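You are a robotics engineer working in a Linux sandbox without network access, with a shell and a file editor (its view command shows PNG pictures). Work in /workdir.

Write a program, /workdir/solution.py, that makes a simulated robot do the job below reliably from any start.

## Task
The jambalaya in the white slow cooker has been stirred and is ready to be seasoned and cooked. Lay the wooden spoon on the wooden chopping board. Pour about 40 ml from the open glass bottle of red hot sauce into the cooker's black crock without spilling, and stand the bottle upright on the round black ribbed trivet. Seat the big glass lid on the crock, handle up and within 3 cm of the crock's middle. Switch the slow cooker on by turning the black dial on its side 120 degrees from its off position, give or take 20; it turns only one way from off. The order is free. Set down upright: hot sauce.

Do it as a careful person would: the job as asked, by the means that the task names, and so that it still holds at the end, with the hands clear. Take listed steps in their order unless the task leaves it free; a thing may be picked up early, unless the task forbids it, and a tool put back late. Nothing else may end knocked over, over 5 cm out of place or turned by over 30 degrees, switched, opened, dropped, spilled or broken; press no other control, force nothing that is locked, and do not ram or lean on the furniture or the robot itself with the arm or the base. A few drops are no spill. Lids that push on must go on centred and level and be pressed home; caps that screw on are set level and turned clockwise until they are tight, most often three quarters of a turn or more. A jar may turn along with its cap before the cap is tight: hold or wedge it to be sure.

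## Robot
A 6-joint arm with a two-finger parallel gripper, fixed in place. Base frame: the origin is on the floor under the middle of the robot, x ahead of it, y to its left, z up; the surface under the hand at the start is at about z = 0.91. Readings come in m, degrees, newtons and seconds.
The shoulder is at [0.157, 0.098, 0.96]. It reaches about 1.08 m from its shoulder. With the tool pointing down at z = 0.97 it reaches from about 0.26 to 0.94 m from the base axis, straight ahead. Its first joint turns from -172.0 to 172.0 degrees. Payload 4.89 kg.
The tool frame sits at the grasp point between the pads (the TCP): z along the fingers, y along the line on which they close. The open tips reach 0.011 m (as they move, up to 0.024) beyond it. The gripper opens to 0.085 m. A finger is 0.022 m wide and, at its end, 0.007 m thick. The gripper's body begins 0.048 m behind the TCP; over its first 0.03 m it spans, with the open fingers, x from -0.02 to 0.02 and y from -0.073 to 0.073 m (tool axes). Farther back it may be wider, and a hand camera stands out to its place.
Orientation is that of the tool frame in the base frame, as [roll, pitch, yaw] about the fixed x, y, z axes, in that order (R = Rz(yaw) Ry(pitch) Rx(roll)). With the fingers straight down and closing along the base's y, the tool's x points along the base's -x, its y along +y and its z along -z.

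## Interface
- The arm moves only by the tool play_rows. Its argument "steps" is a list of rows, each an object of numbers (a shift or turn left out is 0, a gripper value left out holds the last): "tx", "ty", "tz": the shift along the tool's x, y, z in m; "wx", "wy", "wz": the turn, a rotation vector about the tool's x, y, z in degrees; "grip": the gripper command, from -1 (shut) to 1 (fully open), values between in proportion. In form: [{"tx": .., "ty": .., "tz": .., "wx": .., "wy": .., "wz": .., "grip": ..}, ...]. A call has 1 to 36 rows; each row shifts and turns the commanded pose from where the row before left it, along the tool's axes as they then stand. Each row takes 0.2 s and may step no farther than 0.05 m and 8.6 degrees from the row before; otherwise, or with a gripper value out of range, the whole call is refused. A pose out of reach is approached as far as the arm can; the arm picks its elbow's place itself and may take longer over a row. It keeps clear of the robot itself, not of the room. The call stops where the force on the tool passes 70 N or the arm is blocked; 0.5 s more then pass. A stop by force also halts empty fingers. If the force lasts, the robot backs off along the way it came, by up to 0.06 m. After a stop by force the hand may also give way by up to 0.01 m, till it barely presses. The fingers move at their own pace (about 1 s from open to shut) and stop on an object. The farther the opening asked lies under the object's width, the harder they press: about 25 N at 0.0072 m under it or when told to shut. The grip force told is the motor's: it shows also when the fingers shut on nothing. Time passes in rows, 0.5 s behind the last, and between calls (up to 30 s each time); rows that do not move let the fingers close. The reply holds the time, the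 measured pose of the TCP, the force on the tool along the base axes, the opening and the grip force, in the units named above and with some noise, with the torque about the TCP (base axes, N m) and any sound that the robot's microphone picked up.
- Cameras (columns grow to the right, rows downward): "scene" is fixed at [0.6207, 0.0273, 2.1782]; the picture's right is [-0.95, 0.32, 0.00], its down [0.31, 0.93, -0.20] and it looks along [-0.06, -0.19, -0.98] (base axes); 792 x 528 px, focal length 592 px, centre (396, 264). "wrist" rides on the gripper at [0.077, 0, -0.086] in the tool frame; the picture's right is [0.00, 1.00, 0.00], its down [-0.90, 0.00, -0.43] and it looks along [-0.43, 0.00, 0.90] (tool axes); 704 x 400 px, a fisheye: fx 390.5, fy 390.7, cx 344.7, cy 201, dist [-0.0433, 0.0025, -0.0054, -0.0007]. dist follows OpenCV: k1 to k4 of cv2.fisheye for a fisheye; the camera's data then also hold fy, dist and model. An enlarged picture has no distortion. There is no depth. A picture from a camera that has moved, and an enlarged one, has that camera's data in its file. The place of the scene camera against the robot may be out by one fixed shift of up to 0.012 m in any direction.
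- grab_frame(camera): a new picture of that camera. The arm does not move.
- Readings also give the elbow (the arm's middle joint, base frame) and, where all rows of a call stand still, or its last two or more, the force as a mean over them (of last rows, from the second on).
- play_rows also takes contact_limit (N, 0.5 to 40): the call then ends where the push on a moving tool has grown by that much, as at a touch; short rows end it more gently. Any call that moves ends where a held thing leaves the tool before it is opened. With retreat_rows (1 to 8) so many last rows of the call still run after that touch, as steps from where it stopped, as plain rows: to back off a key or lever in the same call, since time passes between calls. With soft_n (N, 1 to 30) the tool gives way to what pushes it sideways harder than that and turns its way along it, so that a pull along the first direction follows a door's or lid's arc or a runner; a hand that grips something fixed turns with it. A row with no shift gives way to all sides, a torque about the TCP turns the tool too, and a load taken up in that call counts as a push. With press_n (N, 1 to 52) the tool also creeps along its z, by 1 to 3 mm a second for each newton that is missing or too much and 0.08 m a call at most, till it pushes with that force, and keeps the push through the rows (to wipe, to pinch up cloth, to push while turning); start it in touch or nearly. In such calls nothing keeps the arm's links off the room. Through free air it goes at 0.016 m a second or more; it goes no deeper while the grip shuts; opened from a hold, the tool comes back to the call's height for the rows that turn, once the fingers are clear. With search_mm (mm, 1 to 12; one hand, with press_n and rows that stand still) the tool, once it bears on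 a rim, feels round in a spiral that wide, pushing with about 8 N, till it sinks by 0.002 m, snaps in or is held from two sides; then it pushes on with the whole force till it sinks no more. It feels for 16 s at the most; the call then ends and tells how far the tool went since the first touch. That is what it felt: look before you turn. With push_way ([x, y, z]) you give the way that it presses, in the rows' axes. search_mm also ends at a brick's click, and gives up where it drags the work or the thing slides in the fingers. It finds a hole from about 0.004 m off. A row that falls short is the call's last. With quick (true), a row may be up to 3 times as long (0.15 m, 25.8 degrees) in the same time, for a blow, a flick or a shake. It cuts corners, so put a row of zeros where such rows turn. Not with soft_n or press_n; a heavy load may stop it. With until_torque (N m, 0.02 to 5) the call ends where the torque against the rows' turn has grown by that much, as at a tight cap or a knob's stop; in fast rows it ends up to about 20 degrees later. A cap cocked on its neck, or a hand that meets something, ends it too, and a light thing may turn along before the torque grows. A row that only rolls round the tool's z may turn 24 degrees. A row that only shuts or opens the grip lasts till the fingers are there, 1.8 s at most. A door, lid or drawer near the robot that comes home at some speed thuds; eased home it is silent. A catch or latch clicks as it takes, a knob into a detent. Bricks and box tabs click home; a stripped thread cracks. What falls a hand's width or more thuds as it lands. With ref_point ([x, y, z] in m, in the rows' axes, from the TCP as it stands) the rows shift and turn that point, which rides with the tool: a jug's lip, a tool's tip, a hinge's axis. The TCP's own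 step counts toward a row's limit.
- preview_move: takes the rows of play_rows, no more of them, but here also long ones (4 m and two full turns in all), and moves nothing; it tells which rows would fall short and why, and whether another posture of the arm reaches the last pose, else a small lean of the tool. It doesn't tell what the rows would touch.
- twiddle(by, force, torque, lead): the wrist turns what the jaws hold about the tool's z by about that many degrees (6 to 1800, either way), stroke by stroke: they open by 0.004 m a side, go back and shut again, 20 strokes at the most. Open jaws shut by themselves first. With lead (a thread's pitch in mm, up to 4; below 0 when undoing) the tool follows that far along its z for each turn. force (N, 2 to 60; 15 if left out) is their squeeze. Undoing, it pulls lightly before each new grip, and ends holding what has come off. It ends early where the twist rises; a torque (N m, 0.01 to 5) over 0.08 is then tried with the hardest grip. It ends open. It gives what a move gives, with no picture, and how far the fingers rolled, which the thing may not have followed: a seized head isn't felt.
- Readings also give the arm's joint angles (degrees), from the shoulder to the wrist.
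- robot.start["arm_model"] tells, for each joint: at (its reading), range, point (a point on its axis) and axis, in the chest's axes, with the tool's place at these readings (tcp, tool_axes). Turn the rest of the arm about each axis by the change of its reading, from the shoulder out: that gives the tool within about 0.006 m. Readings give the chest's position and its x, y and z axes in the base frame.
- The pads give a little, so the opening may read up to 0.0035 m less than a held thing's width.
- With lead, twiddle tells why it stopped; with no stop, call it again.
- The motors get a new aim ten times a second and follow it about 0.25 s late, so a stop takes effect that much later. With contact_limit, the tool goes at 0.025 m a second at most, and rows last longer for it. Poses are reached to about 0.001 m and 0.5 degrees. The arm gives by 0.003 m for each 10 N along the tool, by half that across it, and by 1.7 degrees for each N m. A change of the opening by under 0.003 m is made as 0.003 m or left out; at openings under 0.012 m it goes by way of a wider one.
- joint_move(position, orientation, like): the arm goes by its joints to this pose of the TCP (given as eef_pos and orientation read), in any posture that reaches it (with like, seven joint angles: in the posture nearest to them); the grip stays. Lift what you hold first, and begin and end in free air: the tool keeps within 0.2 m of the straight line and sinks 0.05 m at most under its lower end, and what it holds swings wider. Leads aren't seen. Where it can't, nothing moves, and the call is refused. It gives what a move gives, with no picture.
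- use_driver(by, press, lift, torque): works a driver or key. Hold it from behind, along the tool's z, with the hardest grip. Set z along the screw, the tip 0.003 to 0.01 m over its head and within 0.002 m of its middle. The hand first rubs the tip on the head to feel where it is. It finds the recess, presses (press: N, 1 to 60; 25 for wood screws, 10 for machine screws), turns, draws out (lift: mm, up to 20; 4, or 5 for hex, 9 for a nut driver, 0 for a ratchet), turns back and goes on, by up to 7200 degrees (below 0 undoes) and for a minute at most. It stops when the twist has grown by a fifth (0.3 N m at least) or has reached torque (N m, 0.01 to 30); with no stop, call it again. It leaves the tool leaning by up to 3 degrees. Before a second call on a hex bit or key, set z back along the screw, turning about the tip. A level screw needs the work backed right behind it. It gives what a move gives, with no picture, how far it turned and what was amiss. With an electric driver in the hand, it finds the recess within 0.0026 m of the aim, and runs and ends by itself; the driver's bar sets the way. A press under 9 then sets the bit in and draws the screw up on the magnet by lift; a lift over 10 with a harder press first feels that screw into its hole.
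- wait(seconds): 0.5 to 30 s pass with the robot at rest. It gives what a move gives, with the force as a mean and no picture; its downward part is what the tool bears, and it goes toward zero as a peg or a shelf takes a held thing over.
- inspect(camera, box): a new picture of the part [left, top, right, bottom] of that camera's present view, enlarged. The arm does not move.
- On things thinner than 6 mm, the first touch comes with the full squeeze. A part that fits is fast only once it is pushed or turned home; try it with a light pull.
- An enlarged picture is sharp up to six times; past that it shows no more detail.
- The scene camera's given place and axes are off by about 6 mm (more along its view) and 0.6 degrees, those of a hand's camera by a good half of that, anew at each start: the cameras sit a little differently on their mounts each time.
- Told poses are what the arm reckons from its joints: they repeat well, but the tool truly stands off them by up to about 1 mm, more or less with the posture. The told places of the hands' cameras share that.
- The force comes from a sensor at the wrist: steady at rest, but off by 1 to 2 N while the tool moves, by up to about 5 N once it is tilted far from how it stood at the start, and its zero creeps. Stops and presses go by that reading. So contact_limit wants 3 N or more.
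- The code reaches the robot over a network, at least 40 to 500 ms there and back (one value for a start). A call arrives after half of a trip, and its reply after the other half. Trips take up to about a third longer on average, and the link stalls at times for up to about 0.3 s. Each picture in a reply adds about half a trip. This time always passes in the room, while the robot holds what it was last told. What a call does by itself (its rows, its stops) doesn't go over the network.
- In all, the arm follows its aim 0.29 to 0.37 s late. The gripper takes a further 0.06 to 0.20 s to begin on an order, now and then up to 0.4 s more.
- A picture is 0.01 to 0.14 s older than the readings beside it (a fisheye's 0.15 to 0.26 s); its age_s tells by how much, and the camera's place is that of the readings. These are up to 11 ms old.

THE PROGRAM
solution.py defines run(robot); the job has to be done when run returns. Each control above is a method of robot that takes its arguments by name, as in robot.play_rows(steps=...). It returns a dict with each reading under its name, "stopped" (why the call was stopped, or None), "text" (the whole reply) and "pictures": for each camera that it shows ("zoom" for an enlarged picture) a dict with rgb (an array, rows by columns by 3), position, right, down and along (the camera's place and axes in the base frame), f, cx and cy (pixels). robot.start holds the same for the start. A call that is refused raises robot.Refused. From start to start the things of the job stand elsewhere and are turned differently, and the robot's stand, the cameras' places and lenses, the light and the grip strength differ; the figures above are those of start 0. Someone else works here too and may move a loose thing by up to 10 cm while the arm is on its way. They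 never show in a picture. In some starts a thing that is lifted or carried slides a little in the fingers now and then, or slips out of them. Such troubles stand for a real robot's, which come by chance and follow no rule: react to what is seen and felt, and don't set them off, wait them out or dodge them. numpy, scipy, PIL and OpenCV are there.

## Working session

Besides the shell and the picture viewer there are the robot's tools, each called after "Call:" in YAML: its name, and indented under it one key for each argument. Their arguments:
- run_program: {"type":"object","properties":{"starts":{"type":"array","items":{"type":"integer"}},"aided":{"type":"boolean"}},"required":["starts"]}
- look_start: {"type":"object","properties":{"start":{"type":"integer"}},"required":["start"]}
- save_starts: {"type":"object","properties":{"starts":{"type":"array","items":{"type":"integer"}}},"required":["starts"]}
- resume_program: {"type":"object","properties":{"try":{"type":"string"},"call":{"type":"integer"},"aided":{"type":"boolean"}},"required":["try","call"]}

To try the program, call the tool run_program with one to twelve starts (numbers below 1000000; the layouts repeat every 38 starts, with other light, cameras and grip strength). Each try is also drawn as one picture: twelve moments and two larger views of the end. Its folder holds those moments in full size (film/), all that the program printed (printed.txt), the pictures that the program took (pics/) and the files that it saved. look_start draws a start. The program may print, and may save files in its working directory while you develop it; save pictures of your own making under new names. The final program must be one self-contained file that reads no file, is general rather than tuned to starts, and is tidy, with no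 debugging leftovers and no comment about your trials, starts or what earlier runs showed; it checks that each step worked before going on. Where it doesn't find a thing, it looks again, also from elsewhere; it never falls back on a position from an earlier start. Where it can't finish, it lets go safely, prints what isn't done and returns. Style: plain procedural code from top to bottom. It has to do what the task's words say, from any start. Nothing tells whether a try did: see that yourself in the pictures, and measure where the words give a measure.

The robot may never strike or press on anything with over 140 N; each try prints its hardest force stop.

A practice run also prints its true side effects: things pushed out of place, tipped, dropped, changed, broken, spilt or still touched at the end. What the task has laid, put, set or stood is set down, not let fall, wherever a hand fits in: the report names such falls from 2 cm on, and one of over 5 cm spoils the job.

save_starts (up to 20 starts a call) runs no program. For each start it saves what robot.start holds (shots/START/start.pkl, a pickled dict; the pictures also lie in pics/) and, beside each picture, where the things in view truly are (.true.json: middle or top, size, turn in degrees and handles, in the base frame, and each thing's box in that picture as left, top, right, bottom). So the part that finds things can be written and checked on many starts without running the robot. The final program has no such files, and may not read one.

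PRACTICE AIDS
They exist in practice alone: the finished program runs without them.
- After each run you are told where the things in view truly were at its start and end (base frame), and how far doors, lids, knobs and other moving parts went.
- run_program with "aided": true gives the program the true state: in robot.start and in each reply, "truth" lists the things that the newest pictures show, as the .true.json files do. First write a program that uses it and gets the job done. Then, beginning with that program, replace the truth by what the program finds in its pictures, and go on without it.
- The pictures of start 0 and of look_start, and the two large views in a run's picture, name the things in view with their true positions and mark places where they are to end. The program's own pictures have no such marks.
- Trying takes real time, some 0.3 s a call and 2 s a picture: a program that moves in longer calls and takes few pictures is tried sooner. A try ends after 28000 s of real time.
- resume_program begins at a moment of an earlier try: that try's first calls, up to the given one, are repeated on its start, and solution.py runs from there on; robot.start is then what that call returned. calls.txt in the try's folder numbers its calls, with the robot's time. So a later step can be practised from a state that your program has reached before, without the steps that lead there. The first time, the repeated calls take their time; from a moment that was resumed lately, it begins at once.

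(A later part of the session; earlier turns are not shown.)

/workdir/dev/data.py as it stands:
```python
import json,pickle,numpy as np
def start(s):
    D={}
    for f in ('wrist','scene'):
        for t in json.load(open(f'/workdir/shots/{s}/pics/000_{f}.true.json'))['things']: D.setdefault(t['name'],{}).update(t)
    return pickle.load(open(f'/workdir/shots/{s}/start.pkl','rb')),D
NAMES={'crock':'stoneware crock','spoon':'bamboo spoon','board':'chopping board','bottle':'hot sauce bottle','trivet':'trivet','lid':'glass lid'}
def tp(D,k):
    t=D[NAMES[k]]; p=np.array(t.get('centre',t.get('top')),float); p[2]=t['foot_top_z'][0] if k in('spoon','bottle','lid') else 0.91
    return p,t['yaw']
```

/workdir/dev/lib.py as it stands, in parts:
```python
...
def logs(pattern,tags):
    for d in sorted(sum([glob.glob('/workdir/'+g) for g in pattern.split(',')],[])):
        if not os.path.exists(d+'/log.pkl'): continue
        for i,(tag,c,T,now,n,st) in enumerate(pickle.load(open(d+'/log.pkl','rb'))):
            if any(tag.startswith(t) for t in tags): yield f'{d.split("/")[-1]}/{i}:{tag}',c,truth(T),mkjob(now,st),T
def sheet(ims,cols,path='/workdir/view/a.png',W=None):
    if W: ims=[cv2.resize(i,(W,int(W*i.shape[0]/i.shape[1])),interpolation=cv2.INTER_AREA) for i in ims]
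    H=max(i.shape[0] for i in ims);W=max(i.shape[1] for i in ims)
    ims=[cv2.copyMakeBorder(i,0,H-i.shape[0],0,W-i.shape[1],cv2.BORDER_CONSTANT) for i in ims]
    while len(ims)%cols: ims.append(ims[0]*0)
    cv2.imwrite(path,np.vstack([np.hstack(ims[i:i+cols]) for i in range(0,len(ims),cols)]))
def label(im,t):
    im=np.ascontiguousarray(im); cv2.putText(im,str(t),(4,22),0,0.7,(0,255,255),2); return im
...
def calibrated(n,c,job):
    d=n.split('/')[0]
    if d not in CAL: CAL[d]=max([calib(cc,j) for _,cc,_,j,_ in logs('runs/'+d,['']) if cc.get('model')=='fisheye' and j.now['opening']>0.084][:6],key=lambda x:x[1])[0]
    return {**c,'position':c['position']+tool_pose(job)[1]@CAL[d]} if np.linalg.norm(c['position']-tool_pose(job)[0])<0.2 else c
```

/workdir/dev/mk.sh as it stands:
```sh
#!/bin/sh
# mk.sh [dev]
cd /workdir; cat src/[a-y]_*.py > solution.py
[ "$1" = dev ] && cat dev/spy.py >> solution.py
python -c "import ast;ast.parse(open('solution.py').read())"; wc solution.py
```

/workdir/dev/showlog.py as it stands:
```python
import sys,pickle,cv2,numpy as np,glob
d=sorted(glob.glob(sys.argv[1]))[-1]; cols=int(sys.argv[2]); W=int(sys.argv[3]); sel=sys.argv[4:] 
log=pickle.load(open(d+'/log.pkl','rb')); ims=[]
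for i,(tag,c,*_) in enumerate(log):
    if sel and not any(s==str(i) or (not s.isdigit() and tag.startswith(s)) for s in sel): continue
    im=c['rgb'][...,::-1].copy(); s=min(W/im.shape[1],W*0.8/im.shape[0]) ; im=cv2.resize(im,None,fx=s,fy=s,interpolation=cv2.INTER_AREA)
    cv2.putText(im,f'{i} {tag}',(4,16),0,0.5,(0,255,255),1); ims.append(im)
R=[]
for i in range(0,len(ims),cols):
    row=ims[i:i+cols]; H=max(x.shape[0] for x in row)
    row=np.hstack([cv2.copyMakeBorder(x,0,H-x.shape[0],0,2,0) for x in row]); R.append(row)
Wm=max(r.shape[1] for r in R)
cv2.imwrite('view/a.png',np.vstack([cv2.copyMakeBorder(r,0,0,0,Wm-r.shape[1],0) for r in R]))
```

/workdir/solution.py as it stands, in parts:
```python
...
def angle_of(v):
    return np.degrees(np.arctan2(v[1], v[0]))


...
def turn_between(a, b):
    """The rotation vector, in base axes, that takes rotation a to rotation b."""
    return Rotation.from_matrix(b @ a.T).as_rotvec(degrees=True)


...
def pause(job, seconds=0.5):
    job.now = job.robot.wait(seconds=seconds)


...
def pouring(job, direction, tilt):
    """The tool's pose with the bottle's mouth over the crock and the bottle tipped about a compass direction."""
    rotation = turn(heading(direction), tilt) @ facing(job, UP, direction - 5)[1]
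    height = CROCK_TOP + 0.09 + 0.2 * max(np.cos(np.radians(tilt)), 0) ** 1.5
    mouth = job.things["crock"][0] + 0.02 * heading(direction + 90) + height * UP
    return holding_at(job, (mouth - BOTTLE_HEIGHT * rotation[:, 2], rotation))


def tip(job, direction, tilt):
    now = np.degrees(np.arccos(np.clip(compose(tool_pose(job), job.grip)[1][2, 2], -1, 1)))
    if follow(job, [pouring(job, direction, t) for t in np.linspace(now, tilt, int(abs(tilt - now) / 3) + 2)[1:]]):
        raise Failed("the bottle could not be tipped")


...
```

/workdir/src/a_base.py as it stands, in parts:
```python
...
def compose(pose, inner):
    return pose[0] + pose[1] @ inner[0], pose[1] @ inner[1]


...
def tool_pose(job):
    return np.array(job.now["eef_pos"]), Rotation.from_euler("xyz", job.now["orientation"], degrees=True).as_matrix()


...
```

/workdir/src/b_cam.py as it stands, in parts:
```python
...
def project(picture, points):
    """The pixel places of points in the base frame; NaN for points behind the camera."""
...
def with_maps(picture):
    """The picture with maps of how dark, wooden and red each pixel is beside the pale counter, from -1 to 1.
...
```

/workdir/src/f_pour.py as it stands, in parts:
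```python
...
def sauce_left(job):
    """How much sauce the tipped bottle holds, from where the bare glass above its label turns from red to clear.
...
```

```bash
cd /workdir; for s in 8 9 10; do echo == $s; cut -c1-170 runs/016_start$s/printed.txt | head -28; done
```

```text
== 8
4 spot crock (hold None) off 0.013 0.69 0.61 0.60 seen 0.99 err along 3.4 side 0.2 yaw -0.4
7 spot spoon (hold None) off 0.019 0.88 0.64 0.51 seen 1.00 err along 4.4 side 1.3 yaw -0.4
10 spot spoon (hold None) off 0.003 0.90 0.64 0.61 seen 1.00 err along 7.8 side 0.6 yaw 0.2
16 took spoon width 0.0255 force 41.2 mount [-1.665  0.747  0.593] 0.57
20 spot board (hold spoon) off None 0.13 0.10 0.08 seen 0.66 err along 16.7 side -13.3 yaw 1.0
25 spot board (hold spoon) off None 0.12 0.10 0.09 seen 0.68 err along 16.5 side -12.7 yaw 1.7
28 spot board (hold spoon) off None 0.13 0.10 0.08 seen 0.69 err along 15.4 side -14.0 yaw 0.8
31 spot board (hold spoon) off None 0.05 0.04 0.02 seen 1.00 err along 16.1 side 4.1 yaw 3.8
34 spot board (hold spoon) off 0.066 0.44 0.41 0.39 seen 0.53 err along -9.4 side 14.3 yaw 4.7
37 spot board (hold spoon) off None 0.11 0.09 0.07 seen 0.60 err along 5.4 side -23.2 yaw -3.8
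40 spot board (hold spoon) off None 0.19 0.18 0.13 seen 0.55 err along 17.7 side -19.6 yaw 3.0
43 spot board (hold spoon) off None -0.01 -0.03 -0.03 seen 0.37 err along 280.5 side 363.2 yaw -41.2
46 spot board (hold spoon) off None 0.10 0.10 0.03 seen 0.20 err along -127.7 side 76.3 yaw 66.2
49 spot board (hold spoon) off 0.184 0.45 0.45 0.35 seen 0.27 err along 18.3 side 10.2 yaw 3.0
52 spot board (hold spoon) off None 0.10 0.08 0.07 seen 0.66 err along -5.0 side -19.3 yaw 2.0
56 spot board (hold spoon) off None 0.05 0.05 0.03 seen 0.73 err along 1190.7 side -142.6 yaw -83.5
59 spot board (hold spoon) off None 0.07 0.06 0.00 seen 0.75 err along 1220.0 side -655.6 yaw -89.0
62 spot board (hold spoon) off None -0.01 -0.03 -0.03 seen 0.42 err along -114.1 side 866.3 yaw 8.1
65 spot board (hold spoon) off None 0.16 -0.00 -0.04 seen 0.24 err along -145.5 side 166.3 yaw -27.8
68 spot board (hold spoon) off None -0.01 -0.01 -0.02 seen 0.25 err along -177.6 side -121.5 yaw 3.0
72 spot board (hold spoon) off None 0.22 0.10 0.09 seen 0.35 err along -824.5 side -61.0 yaw 1.9
the arm did not get through (row 10 (row 10: the arm would meet the robot's body; short by 0.017 m and 2.0 degrees))
   .. call 76 lower<put_back tcp [ 0.719 -0.247  1.131] stopped in row 24: the force on the tool changed by as much as was ask [1.1, 0.9, 1.2] 0.0249
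83 spot crock (hold None) off 0.005 0.68 0.68 0.61 seen 0.99 err along 1.4 side 3.0 yaw -4.8
86 spot spoon (hold None) off 0.005 0.90 0.58 0.47 seen 1.00 err along 4.1 side 1.0 yaw 0.1
89 spot spoon (hold None) off 0.006 0.90 0.64 0.53 seen 1.00 err along 8.2 side 1.1 yaw -0.0
95 took spoon width 0.0252 force 40.5 mount [-1.665  0.747  0.593] 0.57
99 spot board (hold spoon) off None 0.05 0.04 0.04 seen 0.39 err along 181.0 side -862.6 yaw 80.9
== 9
4 spot crock (hold None) off 0.009 0.69 0.68 0.60 seen 0.99 err along 1.8 side -0.7 yaw -0.5
7 spot spoon (hold None) off 0.019 0.90 0.66 0.51 seen 1.00 err along 2.4 side -0.0 yaw -0.1
10 spot spoon (hold None) off 0.004 0.91 0.64 0.61 seen 1.00 err along 6.6 side -0.3 yaw -0.2
16 took spoon width 0.0254 force 35.7 mount [-0.356  2.494  2.132] 0.56
20 spot board (hold spoon) off None 0.10 0.06 0.05 seen 0.21 err along 111.2 side -220.5 yaw 81.2
25 spot board (hold spoon) off None 0.11 0.06 0.05 seen 0.19 err along 134.8 side -217.0 yaw 86.9
28 spot board (hold spoon) off None 0.05 0.02 0.01 seen 0.88 err along 13.1 side -11.1 yaw 2.6
31 spot board (hold spoon) off 0.064 0.50 0.46 0.43 seen 0.53 err along -9.1 side 8.7 yaw 5.0
34 spot board (hold spoon) off None 0.06 0.05 0.03 seen 0.36 err along -147.0 side -91.6 yaw 3.0
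37 spot board (hold spoon) off None 0.13 0.12 0.12 seen 0.40 err along -90.8 side -62.2 yaw 11.6
40 spot board (hold spoon) off None 0.11 0.10 0.10 seen 0.35 err along -131.6 side -28.0 yaw -8.4
43 spot board (hold spoon) off None -0.01 -0.02 -0.05 seen 0.37 err along 367.9 side 372.6 yaw -29.7
46 spot board (hold spoon) off None 0.14 0.11 0.05 seen 0.16 err along 134.2 side 80.4 yaw 81.8
49 spot board (hold spoon) off None 0.41 0.41 0.33 seen 0.28 err along 15.8 side 5.6 yaw 3.0
52 spot board (hold spoon) off None 0.04 0.02 -0.03 seen 0.92 err along 1112.4 side -123.1 yaw -64.3
55 spot board (hold spoon) off None 0.03 0.02 0.02 seen 0.79 err along 1197.6 side -663.1 yaw -86.3
58 spot board (hold spoon) off None 0.10 0.00 -0.03 seen 0.24 err along -141.0 side 889.1 yaw 61.0
61 spot board (hold spoon) off None 0.03 0.03 -0.03 seen 0.67 err along -190.8 side -287.4 yaw 77.3
64 spot board (hold spoon) off None 0.02 -0.01 -0.01 seen 0.26 err along -209.9 side -99.1 yaw 2.0
68 spot board (hold spoon) off None 0.20 0.10 0.06 seen 0.21 err along -886.0 side 430.4 yaw 2.9
the arm did not get through (row 10 (row 10: the arm would meet the robot's body; short by 0.015 m and 2.0 degrees))
   .. call 72 lower<put_back tcp [ 0.718 -0.247  1.127] stopped in row 22: the force on the tool changed by as much as was ask [-0.8, 0.7, 1.7] 0.0254
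79 spot crock (hold None) off 0.002 0.69 0.69 0.68 seen 0.99 err along 1.0 side 0.4 yaw 5.1
82 spot spoon (hold None) off 0.003 0.90 0.90 0.63 seen 1.00 err along 3.2 side -0.8 yaw -0.6
85 spot spoon (hold None) off 0.004 0.91 0.59 0.57 seen 1.00 err along 6.9 side 0.4 yaw -0.5
91 took spoon width 0.0254 force 36.1 mount [-0.356  2.494  2.132] 0.56
95 spot board (hold spoon) off None 0.03 0.03 0.02 seen 0.39 err along 173.1 side -863.0 yaw 81.4
101 spot board (hold spoon) off 0.004 0.66 0.45 0.38 seen 0.69 err along 10.6 side 4.5 yaw 3.0
== 10
4 spot crock (hold None) off 0.007 0.69 0.69 0.27 seen 0.98 err along 1.7 side -1.5 yaw -6.1
7 spot spoon (hold None) off 0.019 0.89 0.65 0.50 seen 0.99 err along 2.6 side -1.3 yaw -0.2
10 spot spoon (hold None) off 0.001 0.89 0.68 0.63 seen 0.95 err along 2.9 side -0.9 yaw -0.2
16 took spoon width 0.0255 force 41.5 mount [-3.818 -1.797  0.88 ] 0.58
20 spot board (hold spoon) off None 0.04 0.04 0.03 seen 0.10 err along 95.2 side -212.5 yaw 67.5
25 spot board (hold spoon) off None 0.05 0.04 -0.01 seen 0.34 err along -175.7 side -85.6 yaw -5.7
28 spot board (hold spoon) off None 0.04 0.04 0.00 seen 0.47 err along -53.1 side -51.2 yaw 24.8
31 spot board (hold spoon) off None 0.05 0.02 0.02 seen 0.15 err along 127.2 side -267.0 yaw -85.6
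34 spot board (hold spoon) off None 0.06 0.05 0.04 seen 0.23 err along 105.9 side -181.7 yaw 81.8
37 spot board (hold spoon) off None 0.04 0.01 -0.01 seen 0.13 err along 22.1 side -208.0 yaw 63.0
the spoon slipped
   .. call 39 lower<put_back tcp [ 0.714 -0.297  1.149] stopped in row 17: the force on the tool changed by as much as was ask [0.6, 0.5, -0.3] 0.0064
   !! call 40 t=81.1 play_rows set_opening<let_go<put_back spoon MOVED [ 0.729 -0.3    1.138] -> [ 0.734 -0.286  1.113] yaw 165.0 162.0 tilt 0 held True False tcp [ 0.714
46 spot crock (hold None) off 0.002 0.71 0.71 0.70 seen 0.98 err along 0.7 side -0.6 yaw 3.2
49 spot spoon (hold None) off 0.014 0.93 0.58 0.44 seen 1.00 err along 1.3 side -2.5 yaw -0.0
52 spot spoon (hold None) off 0.004 0.89 0.64 0.60 seen 0.97 err along 6.1 side -1.3 yaw -0.0
58 took spoon width 0.0255 force 41.6 mount [-3.818 -1.797  0.88 ] 0.58
61 spot board (hold spoon) off None 0.00 0.00 -0.03 seen 0.27 err along 667.4 side 655.6 yaw -89.4
66 spot board (hold spoon) off 0.053 0.61 0.51 0.39 seen 0.55 err along -1.9 side 8.9 yaw 3.0
69 spot board (hold spoon) off 0.003 0.65 0.51 0.33 seen 0.67 err along -3.8 side 6.1 yaw 2.0
   .. call 70 lower<put<lay_spoon tcp [ 0.456 -0.665  0.945] stopped in row 15: the force on the tool changed by as much as was ask [1.0, 0.8, 1.2] 0.0255
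74 put t= 155.6
77 spot spoon (hold None) off 0.017 0.74 0.57 0.47 seen 0.99 err along -8.5 side 6.8 yaw -2.5
77 spot board (hold None) off 0.013 0.60 0.35 0.32 seen 0.79 err along 6.7 side -5.4 yaw 2.0
80 spot bottle (hold None) off 0.01 0.58 0.26 0.20 seen 1.00 err along 2.5 side -0.6
83 spot bottle (hold None) off 0.002 0.51 0.28 0.20 seen 1.00 err along 0.6 side -0.1
89 took bottle width 0.0445 force 41.1 mount [-3.621 -1.606  0.578] 0.74
93 spot crock (hold bottle) off 0.003 0.68 0.68 0.58 seen 0.92 err along -0.9 side -1.8 yaw -1.3
```

```bash
cd /workdir && python dev/showlog.py 'runs/016_start8' 3 560 4 5 6 7 8 9 10 11 12 25 26 27 28 29 && cat dev/t_wrist.py
```

```text
from lib import *
rng=np.random.default_rng(0)
pat=sys.argv[1]
for spec in sys.argv[2:]:
    tag,k=spec.split('=')
    for n,c,T,job,_ in logs(pat,[tag]):
        out=[]
        for cal in (0,1):
            v=prep(job,calibrated(n,c,job) if cal else c); p,y=T[k]
            if k not in('crock','spoon'): v=masked(v,crock_balls(T['crock'][0])) if 'scene' in n else v
            t=time.time(); fits=search(v,k,p+heading(rng.uniform(0,360))*0.08,0.14)
            f=fits[0]; e=f.place-p; look=unit((p-c['position'])*[1,1,0]); bad=[g.score for g in fits if apart(g.place,f.place)>0.05]
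            out.append('%.2f seen %.2f next %.2f  along %5.1f side %5.1f yaw %5.1f'%(f.score,f.seen,max(bad+[-1]),e@look*1e3,e@np.cross(UP,look)*1e3,wrap(angle_of(f.pose[1][:,0])-y,360 if k=='spoon' else 180) if k not in('bottle','trivet') else 0))
        print('%-34s %-6s'%(n,k),out[0][25:],'|',out[1],'%.2fs'%(time.time()-t))
```

View /workdir/view/a.png

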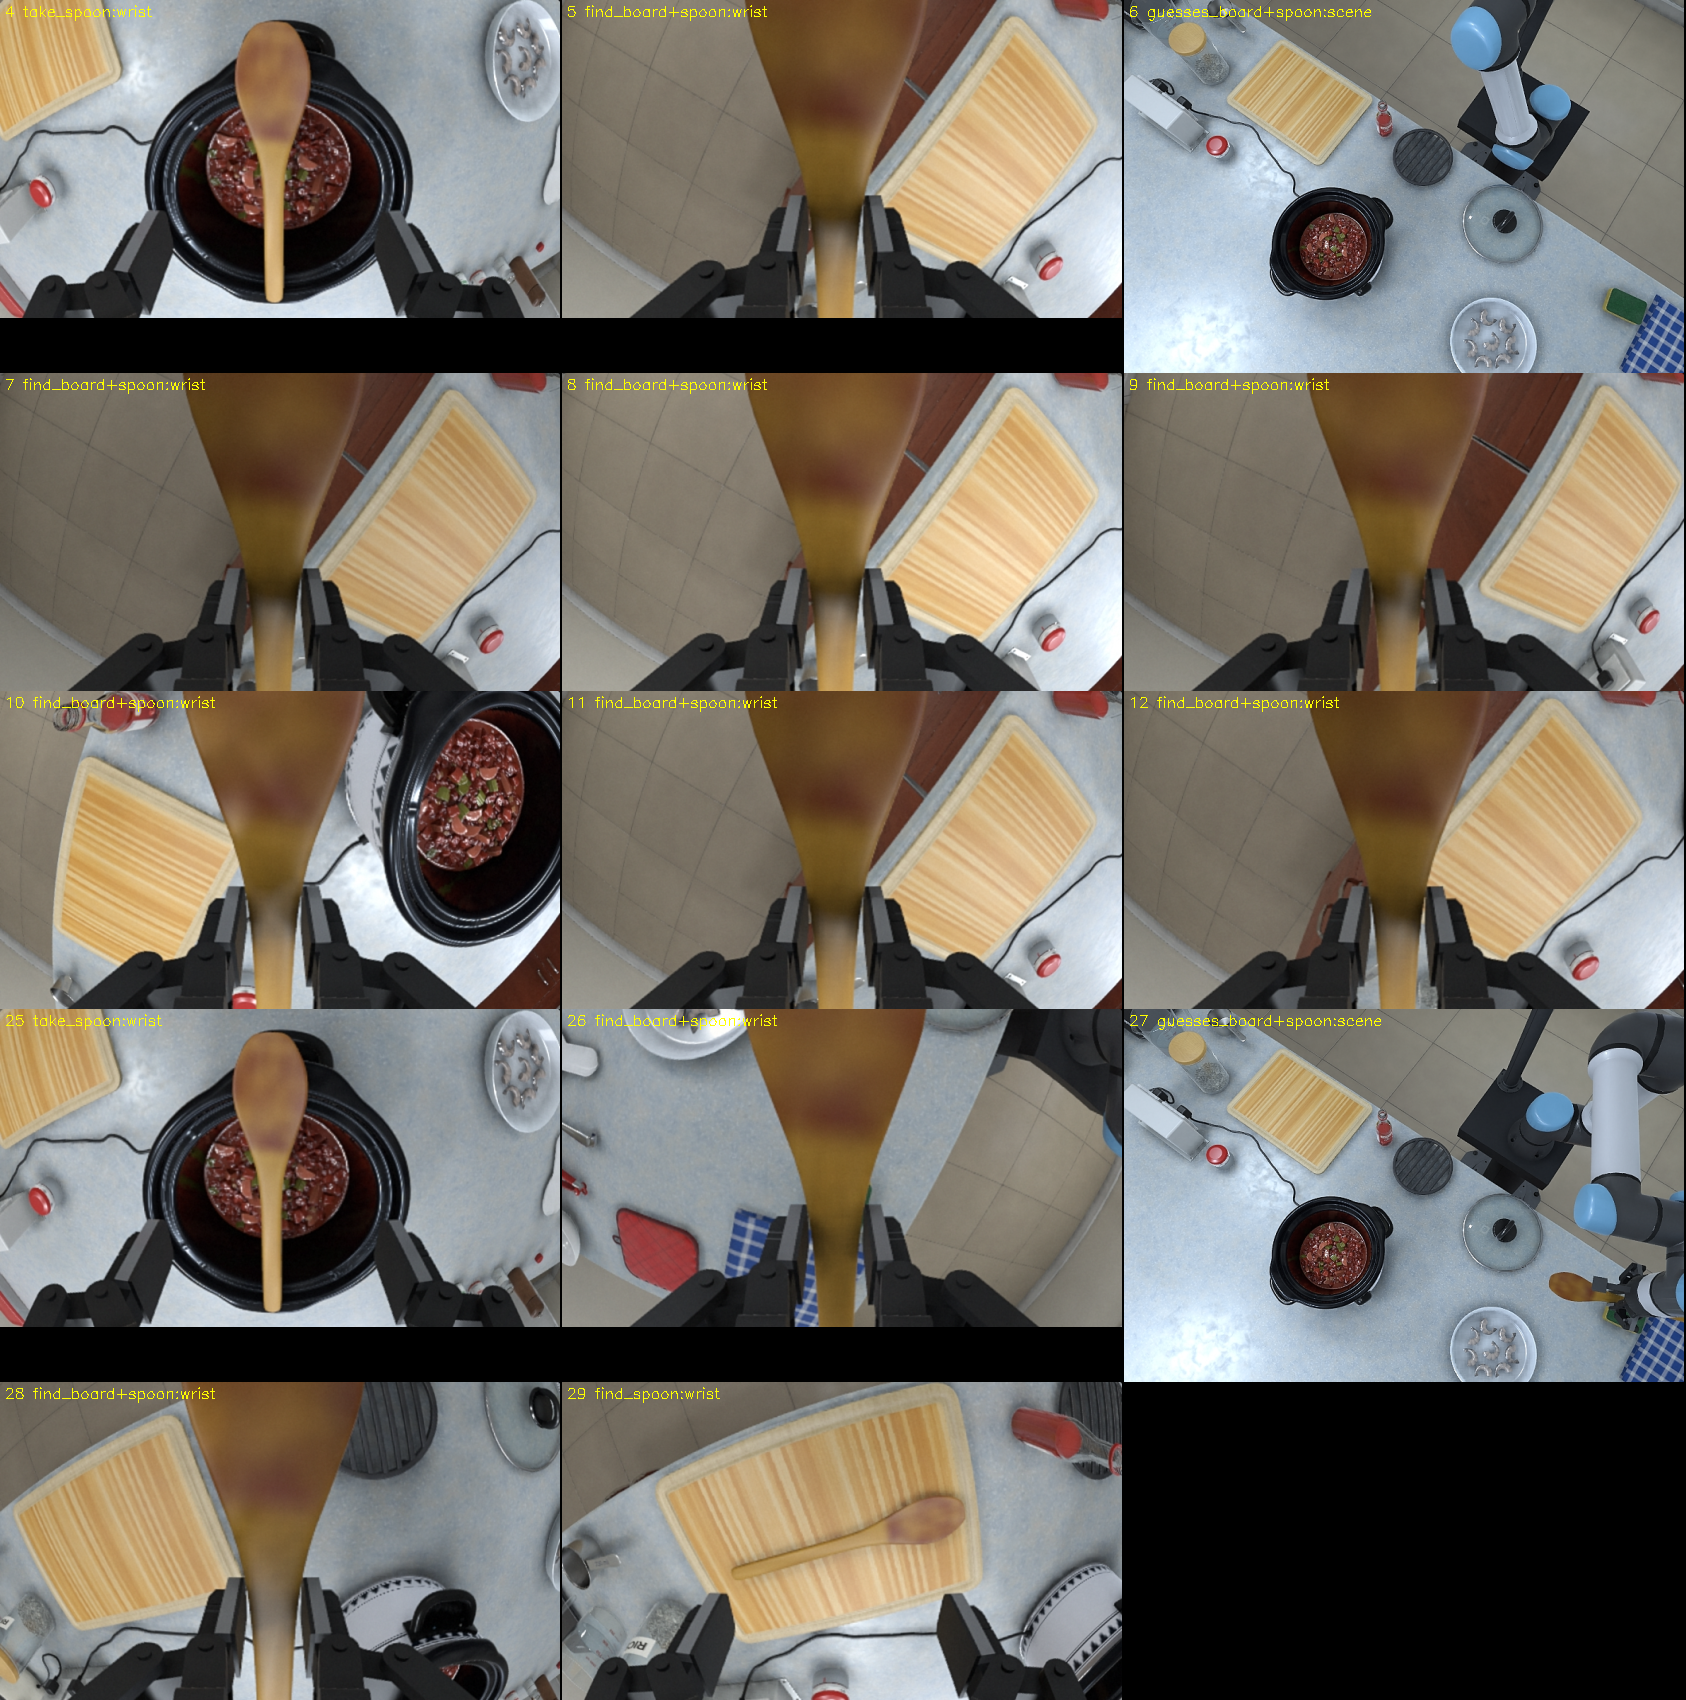

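```bash
cd /workdir && cat > dev/t_force.py <<'E'
from lib import *
for d in sorted(sum([glob.glob('/workdir/'+g) for g in sys.argv[1].split(',')],[])):
    C=pickle.load(open(d+'/calls.pkl','rb')); print(d)
    for n,w,now,T in C:
        if 'pour' in w and (w.startswith('wait')):
            b=T['bottle']; print(n,w[:34].ljust(34),now['time_s'],np.array(now['ft_force']),np.array(now['moment']),now['opening'],b.get('tilt'),{k:v for k,v in b.items() if k not in('name','centre','yaw','tilt','size','box','foot_top_z')} if n%50==0 else '')
E
cd dev; python t_force.py runs/016_start10,runs/016_start9,runs/016_start4; cd ..; python dev/showlog.py 'runs/016_start10' 4 420 sauce; cp view/a.png view/b.png;  python dev/showlog.py 'runs/016_start7' 4 420 sauce
```

```text
/workdir/runs/016_start10
91 wait find<pour<season              195.7 [ 1.4 -0.9 -1.7] [0.11 0.16 0.04] 0.044 26 
95 wait gauge<pour<season             208.2 [ 2.8 -0.3 -4. ] [ 0.22 -0.1   0.33] 0.044 60 
96 wait sauce_left<gauge<pour<season  209.6 [ 3.   0.  -4.1] [ 0.21 -0.1   0.33] 0.044 60 
99 wait gauge<pour<season             214.0 [ 2.5  0.2 -4.9] [ 0.33 -0.19  0.25] 0.044 68 
100 wait sauce_left<gauge<pour<season  215.3 [ 2.8  0.1 -4.9] [ 0.33 -0.17  0.29] 0.044 68 {}
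103 wait pour<season                   225.2 [ 3.  -0.5 -3.2] [ 0.18 -0.16  0.36] 0.044 87 
105 wait gauge<pour<season             229.1 [ 2.7  0.2 -4.1] [ 0.28 -0.19  0.3 ] 0.044 78 
106 wait sauce_left<gauge<pour<season  230.5 [ 2.8  0.1 -4.6] [ 0.34 -0.21  0.31] 0.044 78 
109 wait pour<season                   239.9 [ 3.1 -0.5 -3.3] [ 0.21 -0.17  0.38] 0.044 88 
111 wait gauge<pour<season             244.2 [ 1.7  0.4 -3.9] [ 0.26 -0.21  0.16] 0.044 78 
112 wait sauce_left<gauge<pour<season  245.5 [ 1.7  0.4 -3.4] [ 0.19 -0.19  0.15] 0.044 78 
/workdir/runs/016_start4
119 wait find<pour<season              267.0 [ 0.6  1.  -4.8] [-0.13 -0.13 -0.04] 0.0456 30 
123 wait gauge<pour<season             279.2 [-1.1 -0.6 -4.7] [ 0.16 -0.19 -0.14] 0.0456 60 
124 wait sauce_left<gauge<pour<season  280.4 [-1.1 -0.8 -4.8] [ 0.19 -0.2  -0.12] 0.0456 60 
127 wait gauge<pour<season             285.1 [-1.  -0.6 -4.9] [ 0.21 -0.17 -0.17] 0.0456 73 
128 wait sauce_left<gauge<pour<season  286.4 [-1.1 -0.8 -5. ] [ 0.24 -0.18 -0.18] 0.0456 73 
131 wait pour<season                   295.7 [-1.3 -1.3 -4.2] [ 0.16 -0.1  -0.19] 0.0456 88 
133 wait gauge<pour<season             299.5 [-1.5 -1.  -4.6] [ 0.23 -0.15 -0.22] 0.0452 80 
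134 wait sauce_left<gauge<pour<season  300.8 [-1.6 -0.7 -4.5] [ 0.21 -0.15 -0.25] 0.0452 80 
137 wait pour<season                   309.5 [-1.  -1.3 -4.3] [ 0.2  -0.12 -0.16] 0.0452 88 
139 wait gauge<pour<season             313.3 [-1.4 -1.1 -4.1] [ 0.17 -0.13 -0.21] 0.0452 80 
140 wait sauce_left<gauge<pour<season  314.6 [-1.4 -1.  -4.1] [ 0.17 -0.14 -0.22] 0.0452 80 
143 wait pour<season                   323.4 [-1.2 -1.1 -4.2] [ 0.17 -0.11 -0.2 ] 0.0452 89 
145 wait gauge<pour<season             327.3 [-1.3 -0.8 -4.5] [ 0.22 -0.14 -0.22] 0.0452 80 
146 wait sauce_left<gauge<pour<season  328.6 [-1.1 -1.1 -4.1] [ 0.17 -0.13 -0.18] 0.0452 80 
149 wait gauge<pour<season             332.4 [-1.5 -1.5 -4.1] [ 0.19 -0.14 -0.23] 0.0452 82 
150 wait sauce_left<gauge<pour<season  333.7 [-1.3 -1.4 -4.3] [ 0.2  -0.14 -0.2 ] 0.0452 82 {}
/workdir/runs/016_start9
122 wait find<pour<season              258.3 [ 0.2 -0.5 -1.6] [0.08 0.03 0.04] 0.0445 30 
126 wait gauge<pour<season             269.6 [-0.7 -1.8 -0.1] [-0.18 -0.02 -0.04] 0.0445 60 
127 wait sauce_left<gauge<pour<season  270.7 [-0.4 -1.9 -0.2] [-0.16  0.    0.  ] 0.0445 60 
130 wait gauge<pour<season             274.7 [ 0.1 -1.7  0.5] [-0.3   0.04  0.05] 0.0445 72 
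131 wait sauce_left<gauge<pour<season  275.8 [-0.1 -2.   0.2] [-0.25  0.01  0.03] 0.0445 72 
134 wait pour<season                   284.6 [ 0.1 -2.1  0.4] [-0.28  0.01  0.06] 0.0445 88 
136 wait gauge<pour<season             288.0 [-0.4 -2.1  0.1] [-0.22 -0.01 -0.02] 0.0445 80 
137 wait sauce_left<gauge<pour<season  289.1 [-0.2 -2.  -0.1] [-0.19 -0.01  0.02] 0.0445 80 
```

View /workdir/view/b.png

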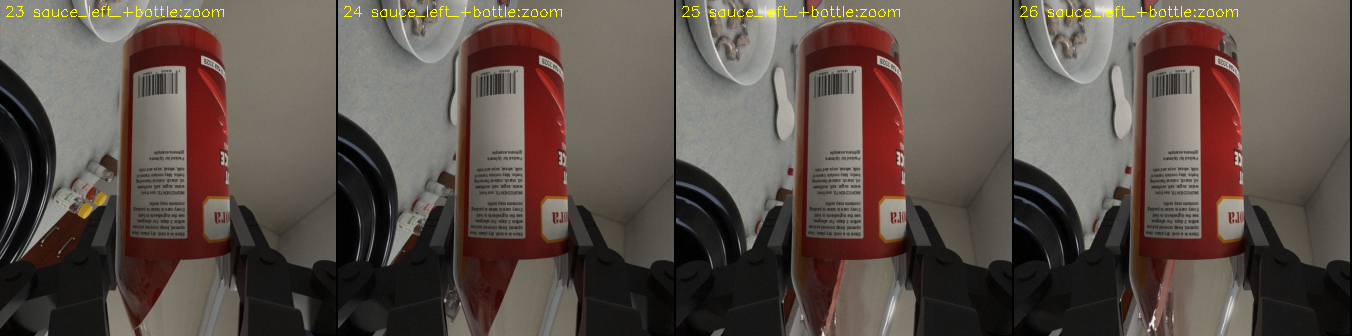

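View /workdir/view/a.png

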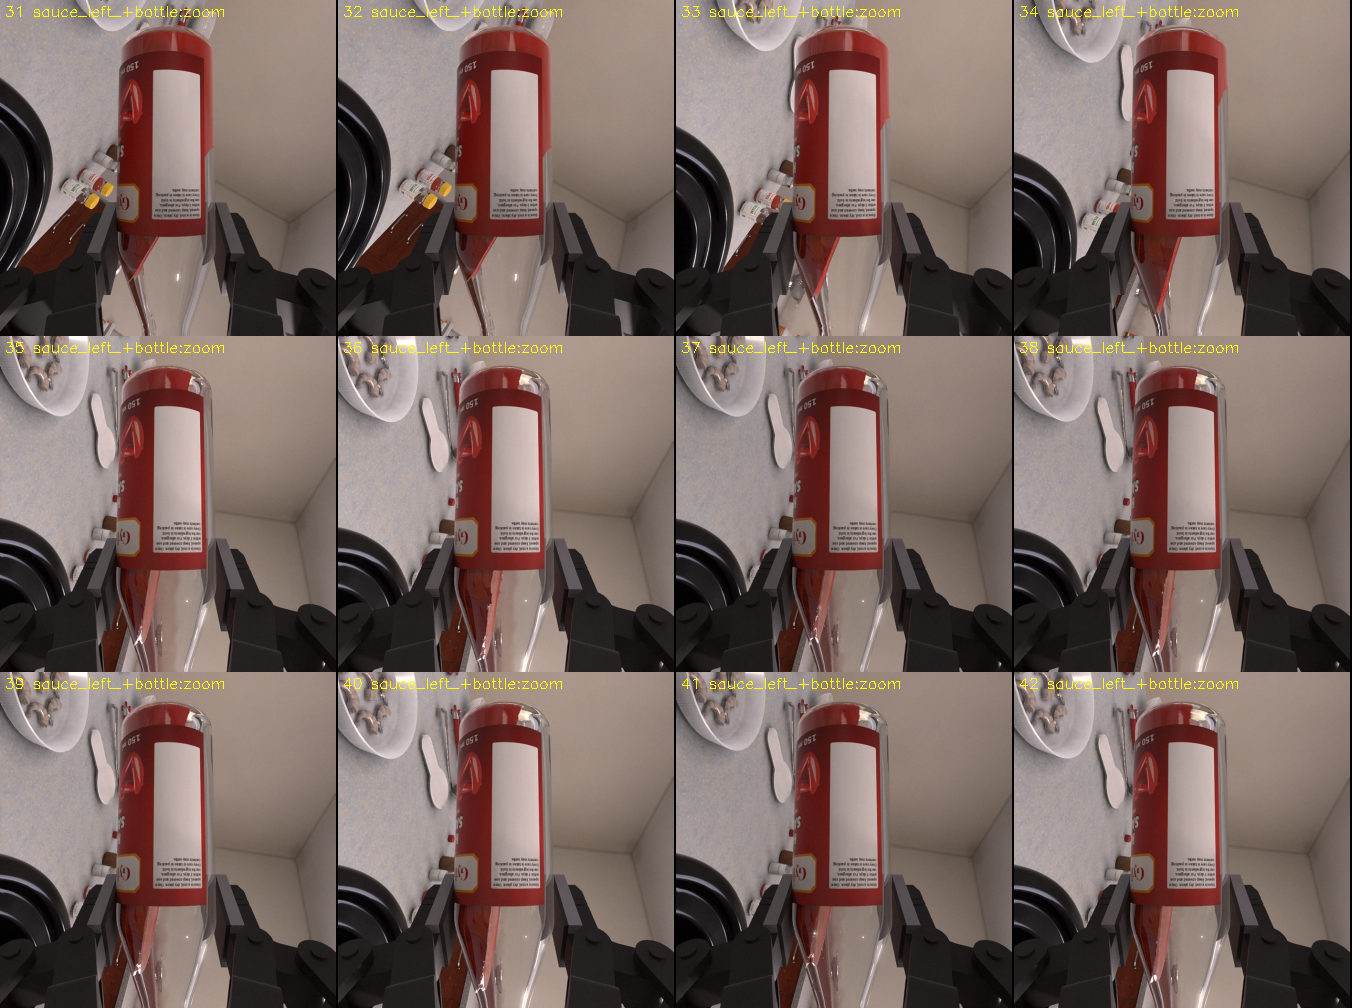

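```bash
cd /workdir && cat dev/t_vol2.py; cat > dev/t_vol3.py <<'E'
from lib import *
import lib
ims=[]
for n,c,T,job,TT in logs(sys.argv[1],['sauce_left']):
    pic=with_maps(calibrated(n,c,job)); lib.look=lambda *a,**k:pic
    v=sauce_left(job)
    place,rot=compose(tool_pose(job),job.grip); tilt=np.degrees(np.arccos(rot[2,2]))
    u=project(pic,place+rot[:,2]*0.108); W=c['rgb'].shape[1]
    s=int(W*0.2); x0,y0=int(u[0]-s),int(min(u[1]-s*0.75,c['rgb'].shape[0]-1.5*s))
    im=c['rgb'][y0:y0+int(1.5*s),x0:x0+2*s,::-1].copy(); im=np.clip(im*(200/np.percentile(im,99)),0,255).astype(np.uint8)
    im=cv2.resize(im,(400,300),interpolation=cv2.INTER_CUBIC)
    ims.append(label(im,f'{n.split("_start")[1].split(":")[0]} t{tilt:.0f} {v and round(v)}'))
print(c['rgb'].shape)
sheet(ims,4)
E
cd dev; python t_vol3.py runs/016_start10,runs/016_start9,runs/016_start4,runs/016_start8,runs/016_start6
```

```text
from lib import *
import lib
for d in sys.argv[1].split(','):
    for n,c,T,job,TT in logs(d,['z','gauge']):
        if 'z0' in n: continue
        out=[]
        for dz in (0,0.007):
            j=SimpleNamespace(**vars(job)); j.grip=compose(job.grip,(UP*dz,np.eye(3)))
            lib.look=lambda job,box: with_maps(calibrated(n,c,job))
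            t=time.time(); out.append(sauce_left(j))
        print(n,np.round(np.array(out,float),1),'%.2fs'%(time.time()-t))
(704, 704, 3)
```

View /workdir/view/a.png

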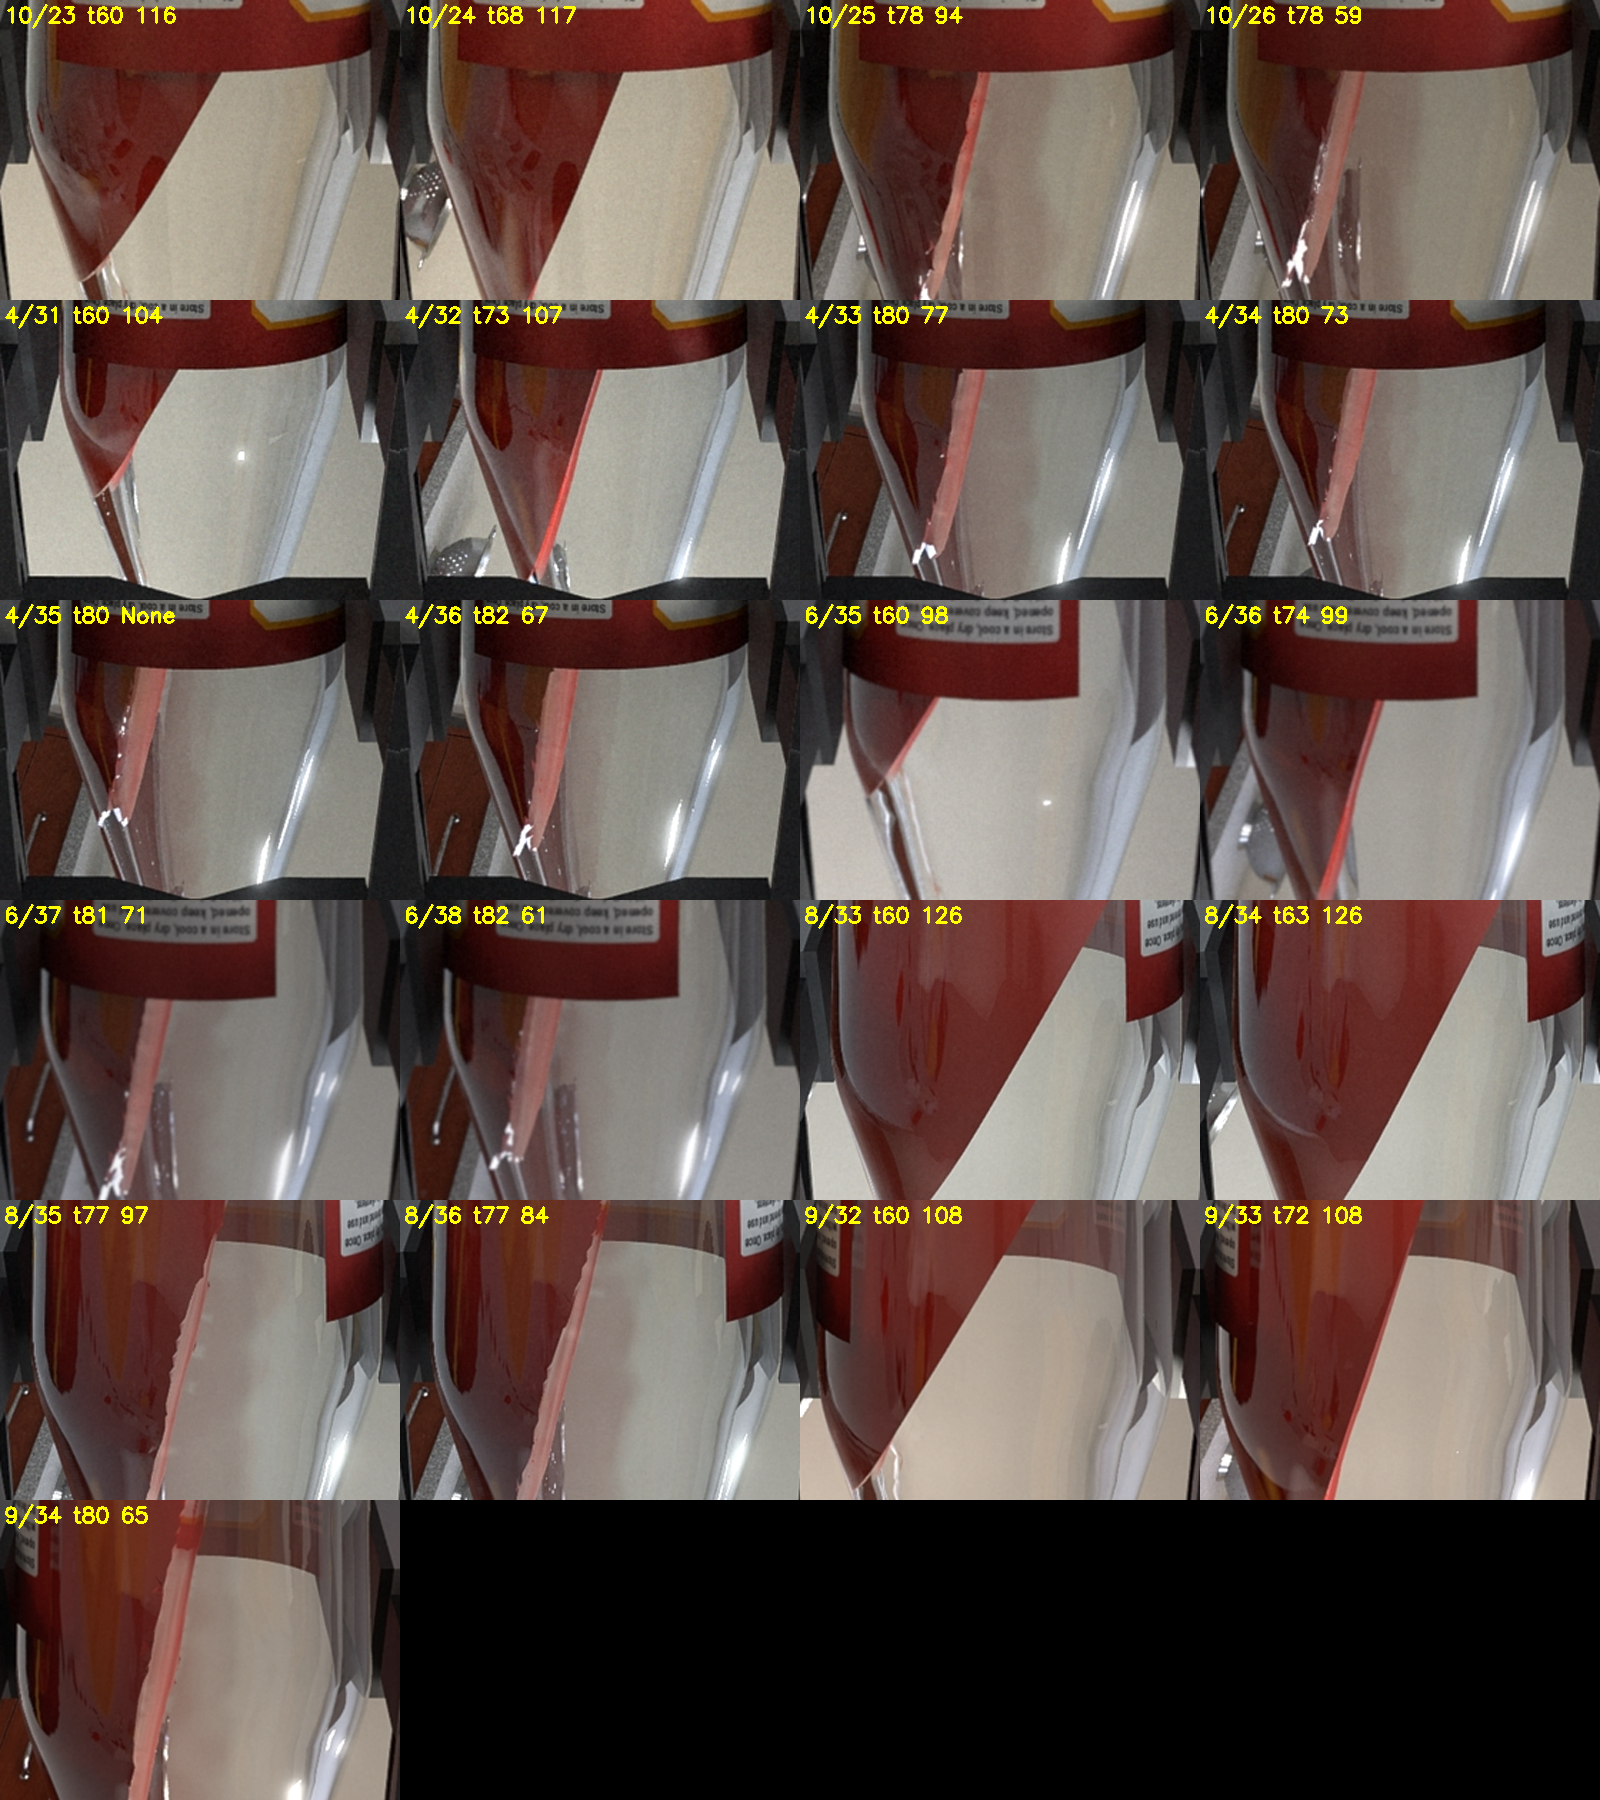

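```bash
cd /workdir && sed -n 100,116p runs/016_start10/calls.txt | cut -c1-150; cat > dev/exp_head.py <<'E'

def _job(path,index):
    global SPY
    st=pickle.load(open(path+'/log.pkl','rb'))[index][5]
    return SimpleNamespace(**st)
E
cat > dev/exp1.py <<'E'
def _run(robot):
    job=_job('/workdir/runs/016_start10',25); job.robot=robot; job.now=robot.start
    direction=angle_of(tool_pose(job)[1][:,2])+0
    ds=np.arange(-180,180,0.5); direction=ds[np.argmin([np.linalg.norm(turn_between(pouring(job,d,88)[1],tool_pose(job)[1])) for d in ds])]; print('direction',direction)
    for tilt,waits in ((78,(1.5,5,15)),(70,(1.5,5)),(60,(1.5,5)),(20,(5,)),(70,(1.5,)),(78,(1.5,)),(82,(1.5,))):
        tip(job,direction,tilt)
        for w in waits:
            pause(job,w)
            if tilt>50: sauce_left(job)
E
dev/mk.sh dev; cat dev/exp_head.py dev/exp1.py >> solution.py
```

```text
100 215.3 s wait
101 215.7 s inspect
102 218.3 s play_rows
103 225.2 s wait
104 226.7 s play_rows
105 229.1 s wait
106 230.5 s wait
107 230.9 s inspect
108 232.8 s play_rows
109 239.9 s wait
110 241.8 s play_rows
111 244.2 s wait
112 245.5 s wait
113 245.9 s inspect
114 252.8 s play_rows
115 260.5 s play_rows
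116 261.9 s wait
 1133  6931 55506 solution.py
```

Call:
resume_program:
  try: "016_start10"
  call: 109
  aided: true

```text
start 10: the program ran to its end; ended at 330 s after 38 calls; force stops 0; side effects: hot sauce tipped; hot sauce is still touched; picture: runs/017_start10/film.png
truly, at the start (base frame, m): bamboo spoon middle [0.73, -0.3, 1.113], turned 165.0 degrees; chopping board top [0.45, -0.69, 0.92], turned -93.0 degrees; hot sauce bottle middle [0.342, -0.439, 1.001], turned -128.0 degrees; stoneware crock middle [0.75, -0.3, 1.043], turned 161.0 degrees; trivet top [0.45, -0.26, 0.928], turned -90.0 degrees; glass lid middle [0.433, 0.195, 0.949], turned 163.0 degrees; crock rim top [0.75, -0.3, 1.097], turned -90.0 degrees; heat dial middle [0.793, -0.174, 0.978], turned to 0.0 degrees (shut 0.0, open 180.0); trivet middle [0.45, -0.26, 0.919], turned -90.0 degrees
truly, at the end (base frame, m): bamboo spoon middle [0.457, -0.677, 0.925], turned 89.0 degrees; chopping board top [0.45, -0.69, 0.92], turned -93.0 degrees; hot sauce bottle middle [0.675, -0.217, 1.196], turned -140.0 degrees; stoneware crock middle [0.75, -0.3, 1.043], turned 161.0 degrees; trivet top [0.45, -0.26, 0.928], turned -90.0 degrees; glass lid middle [0.433, 0.195, 0.949], turned 163.0 degrees; crock rim top [0.75, -0.3, 1.097], turned -90.0 degrees; heat dial middle [0.793, -0.174, 0.978], turned to 0.0 degrees (shut 0.0, open 180.0); slow cooker middle [0.75, -0.3, 0.998], turned 161.0 degrees; trivet middle [0.45, -0.26, 0.919], turned -90.0 degrees; peeled shrimp middle [0.701, 0.119, 0.921], turned 30.0 degrees; peeled shrimp middle [0.662, 0.135, 0.921], turned -102.0 degrees
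truly, parts that move: heat dial turns from 0 (shut) to 180 (open) degrees: 0 at the start, 0 to 0 on the way, 0 at the end; top island drawer unit drawer slides from 0 (shut) to 475 (open) mm: 0 at the start, 0 to 0 on the way, 0 at the end; kitchen timer's dial turns from 0 (shut) to 355 (open) degrees: 0 at the start, 0 to 0 on the way, 0 at the end; second island drawer unit drawer slides from 0 (shut) to 475 (open) mm: 0 at the start, 0 to 0 on the way, 0 at the end
direction 41.5
      tip 78.0
5 sauce 77.9 tilt 78.3 true tilt 78
8 sauce 77.9 tilt 78.3 true tilt 78
11 sauce 77.3 tilt 78.3 true tilt 78
      tip 70.0
15 sauce 78.5 tilt 69.9 true tilt 70
18 sauce 78.2 tilt 69.9 true tilt 70
      tip 60.0
22 sauce None tilt 60.2 true tilt 60
25 sauce None tilt 60.2 true tilt 60
      tip 20.0
      tip 70.0
31 sauce 78.2 tilt 69.9 true tilt 70
      tip 78.0
35 sauce 78.9 tilt 78.3 true tilt 78
      tip 82.0
39 sauce 79.1 tilt 81.9 true tilt 82
```

```bash
cd /workdir/dev; sed -i 's/pic=with_maps(calibrated(n,c,job));/pic=with_maps({**c,"position":c["position"]+tool_pose(job)[1]@job.mount});/' t_vol3.py; python t_vol3.py runs/016_start10,runs/017_start10
```

```text
(704, 704, 3)
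```

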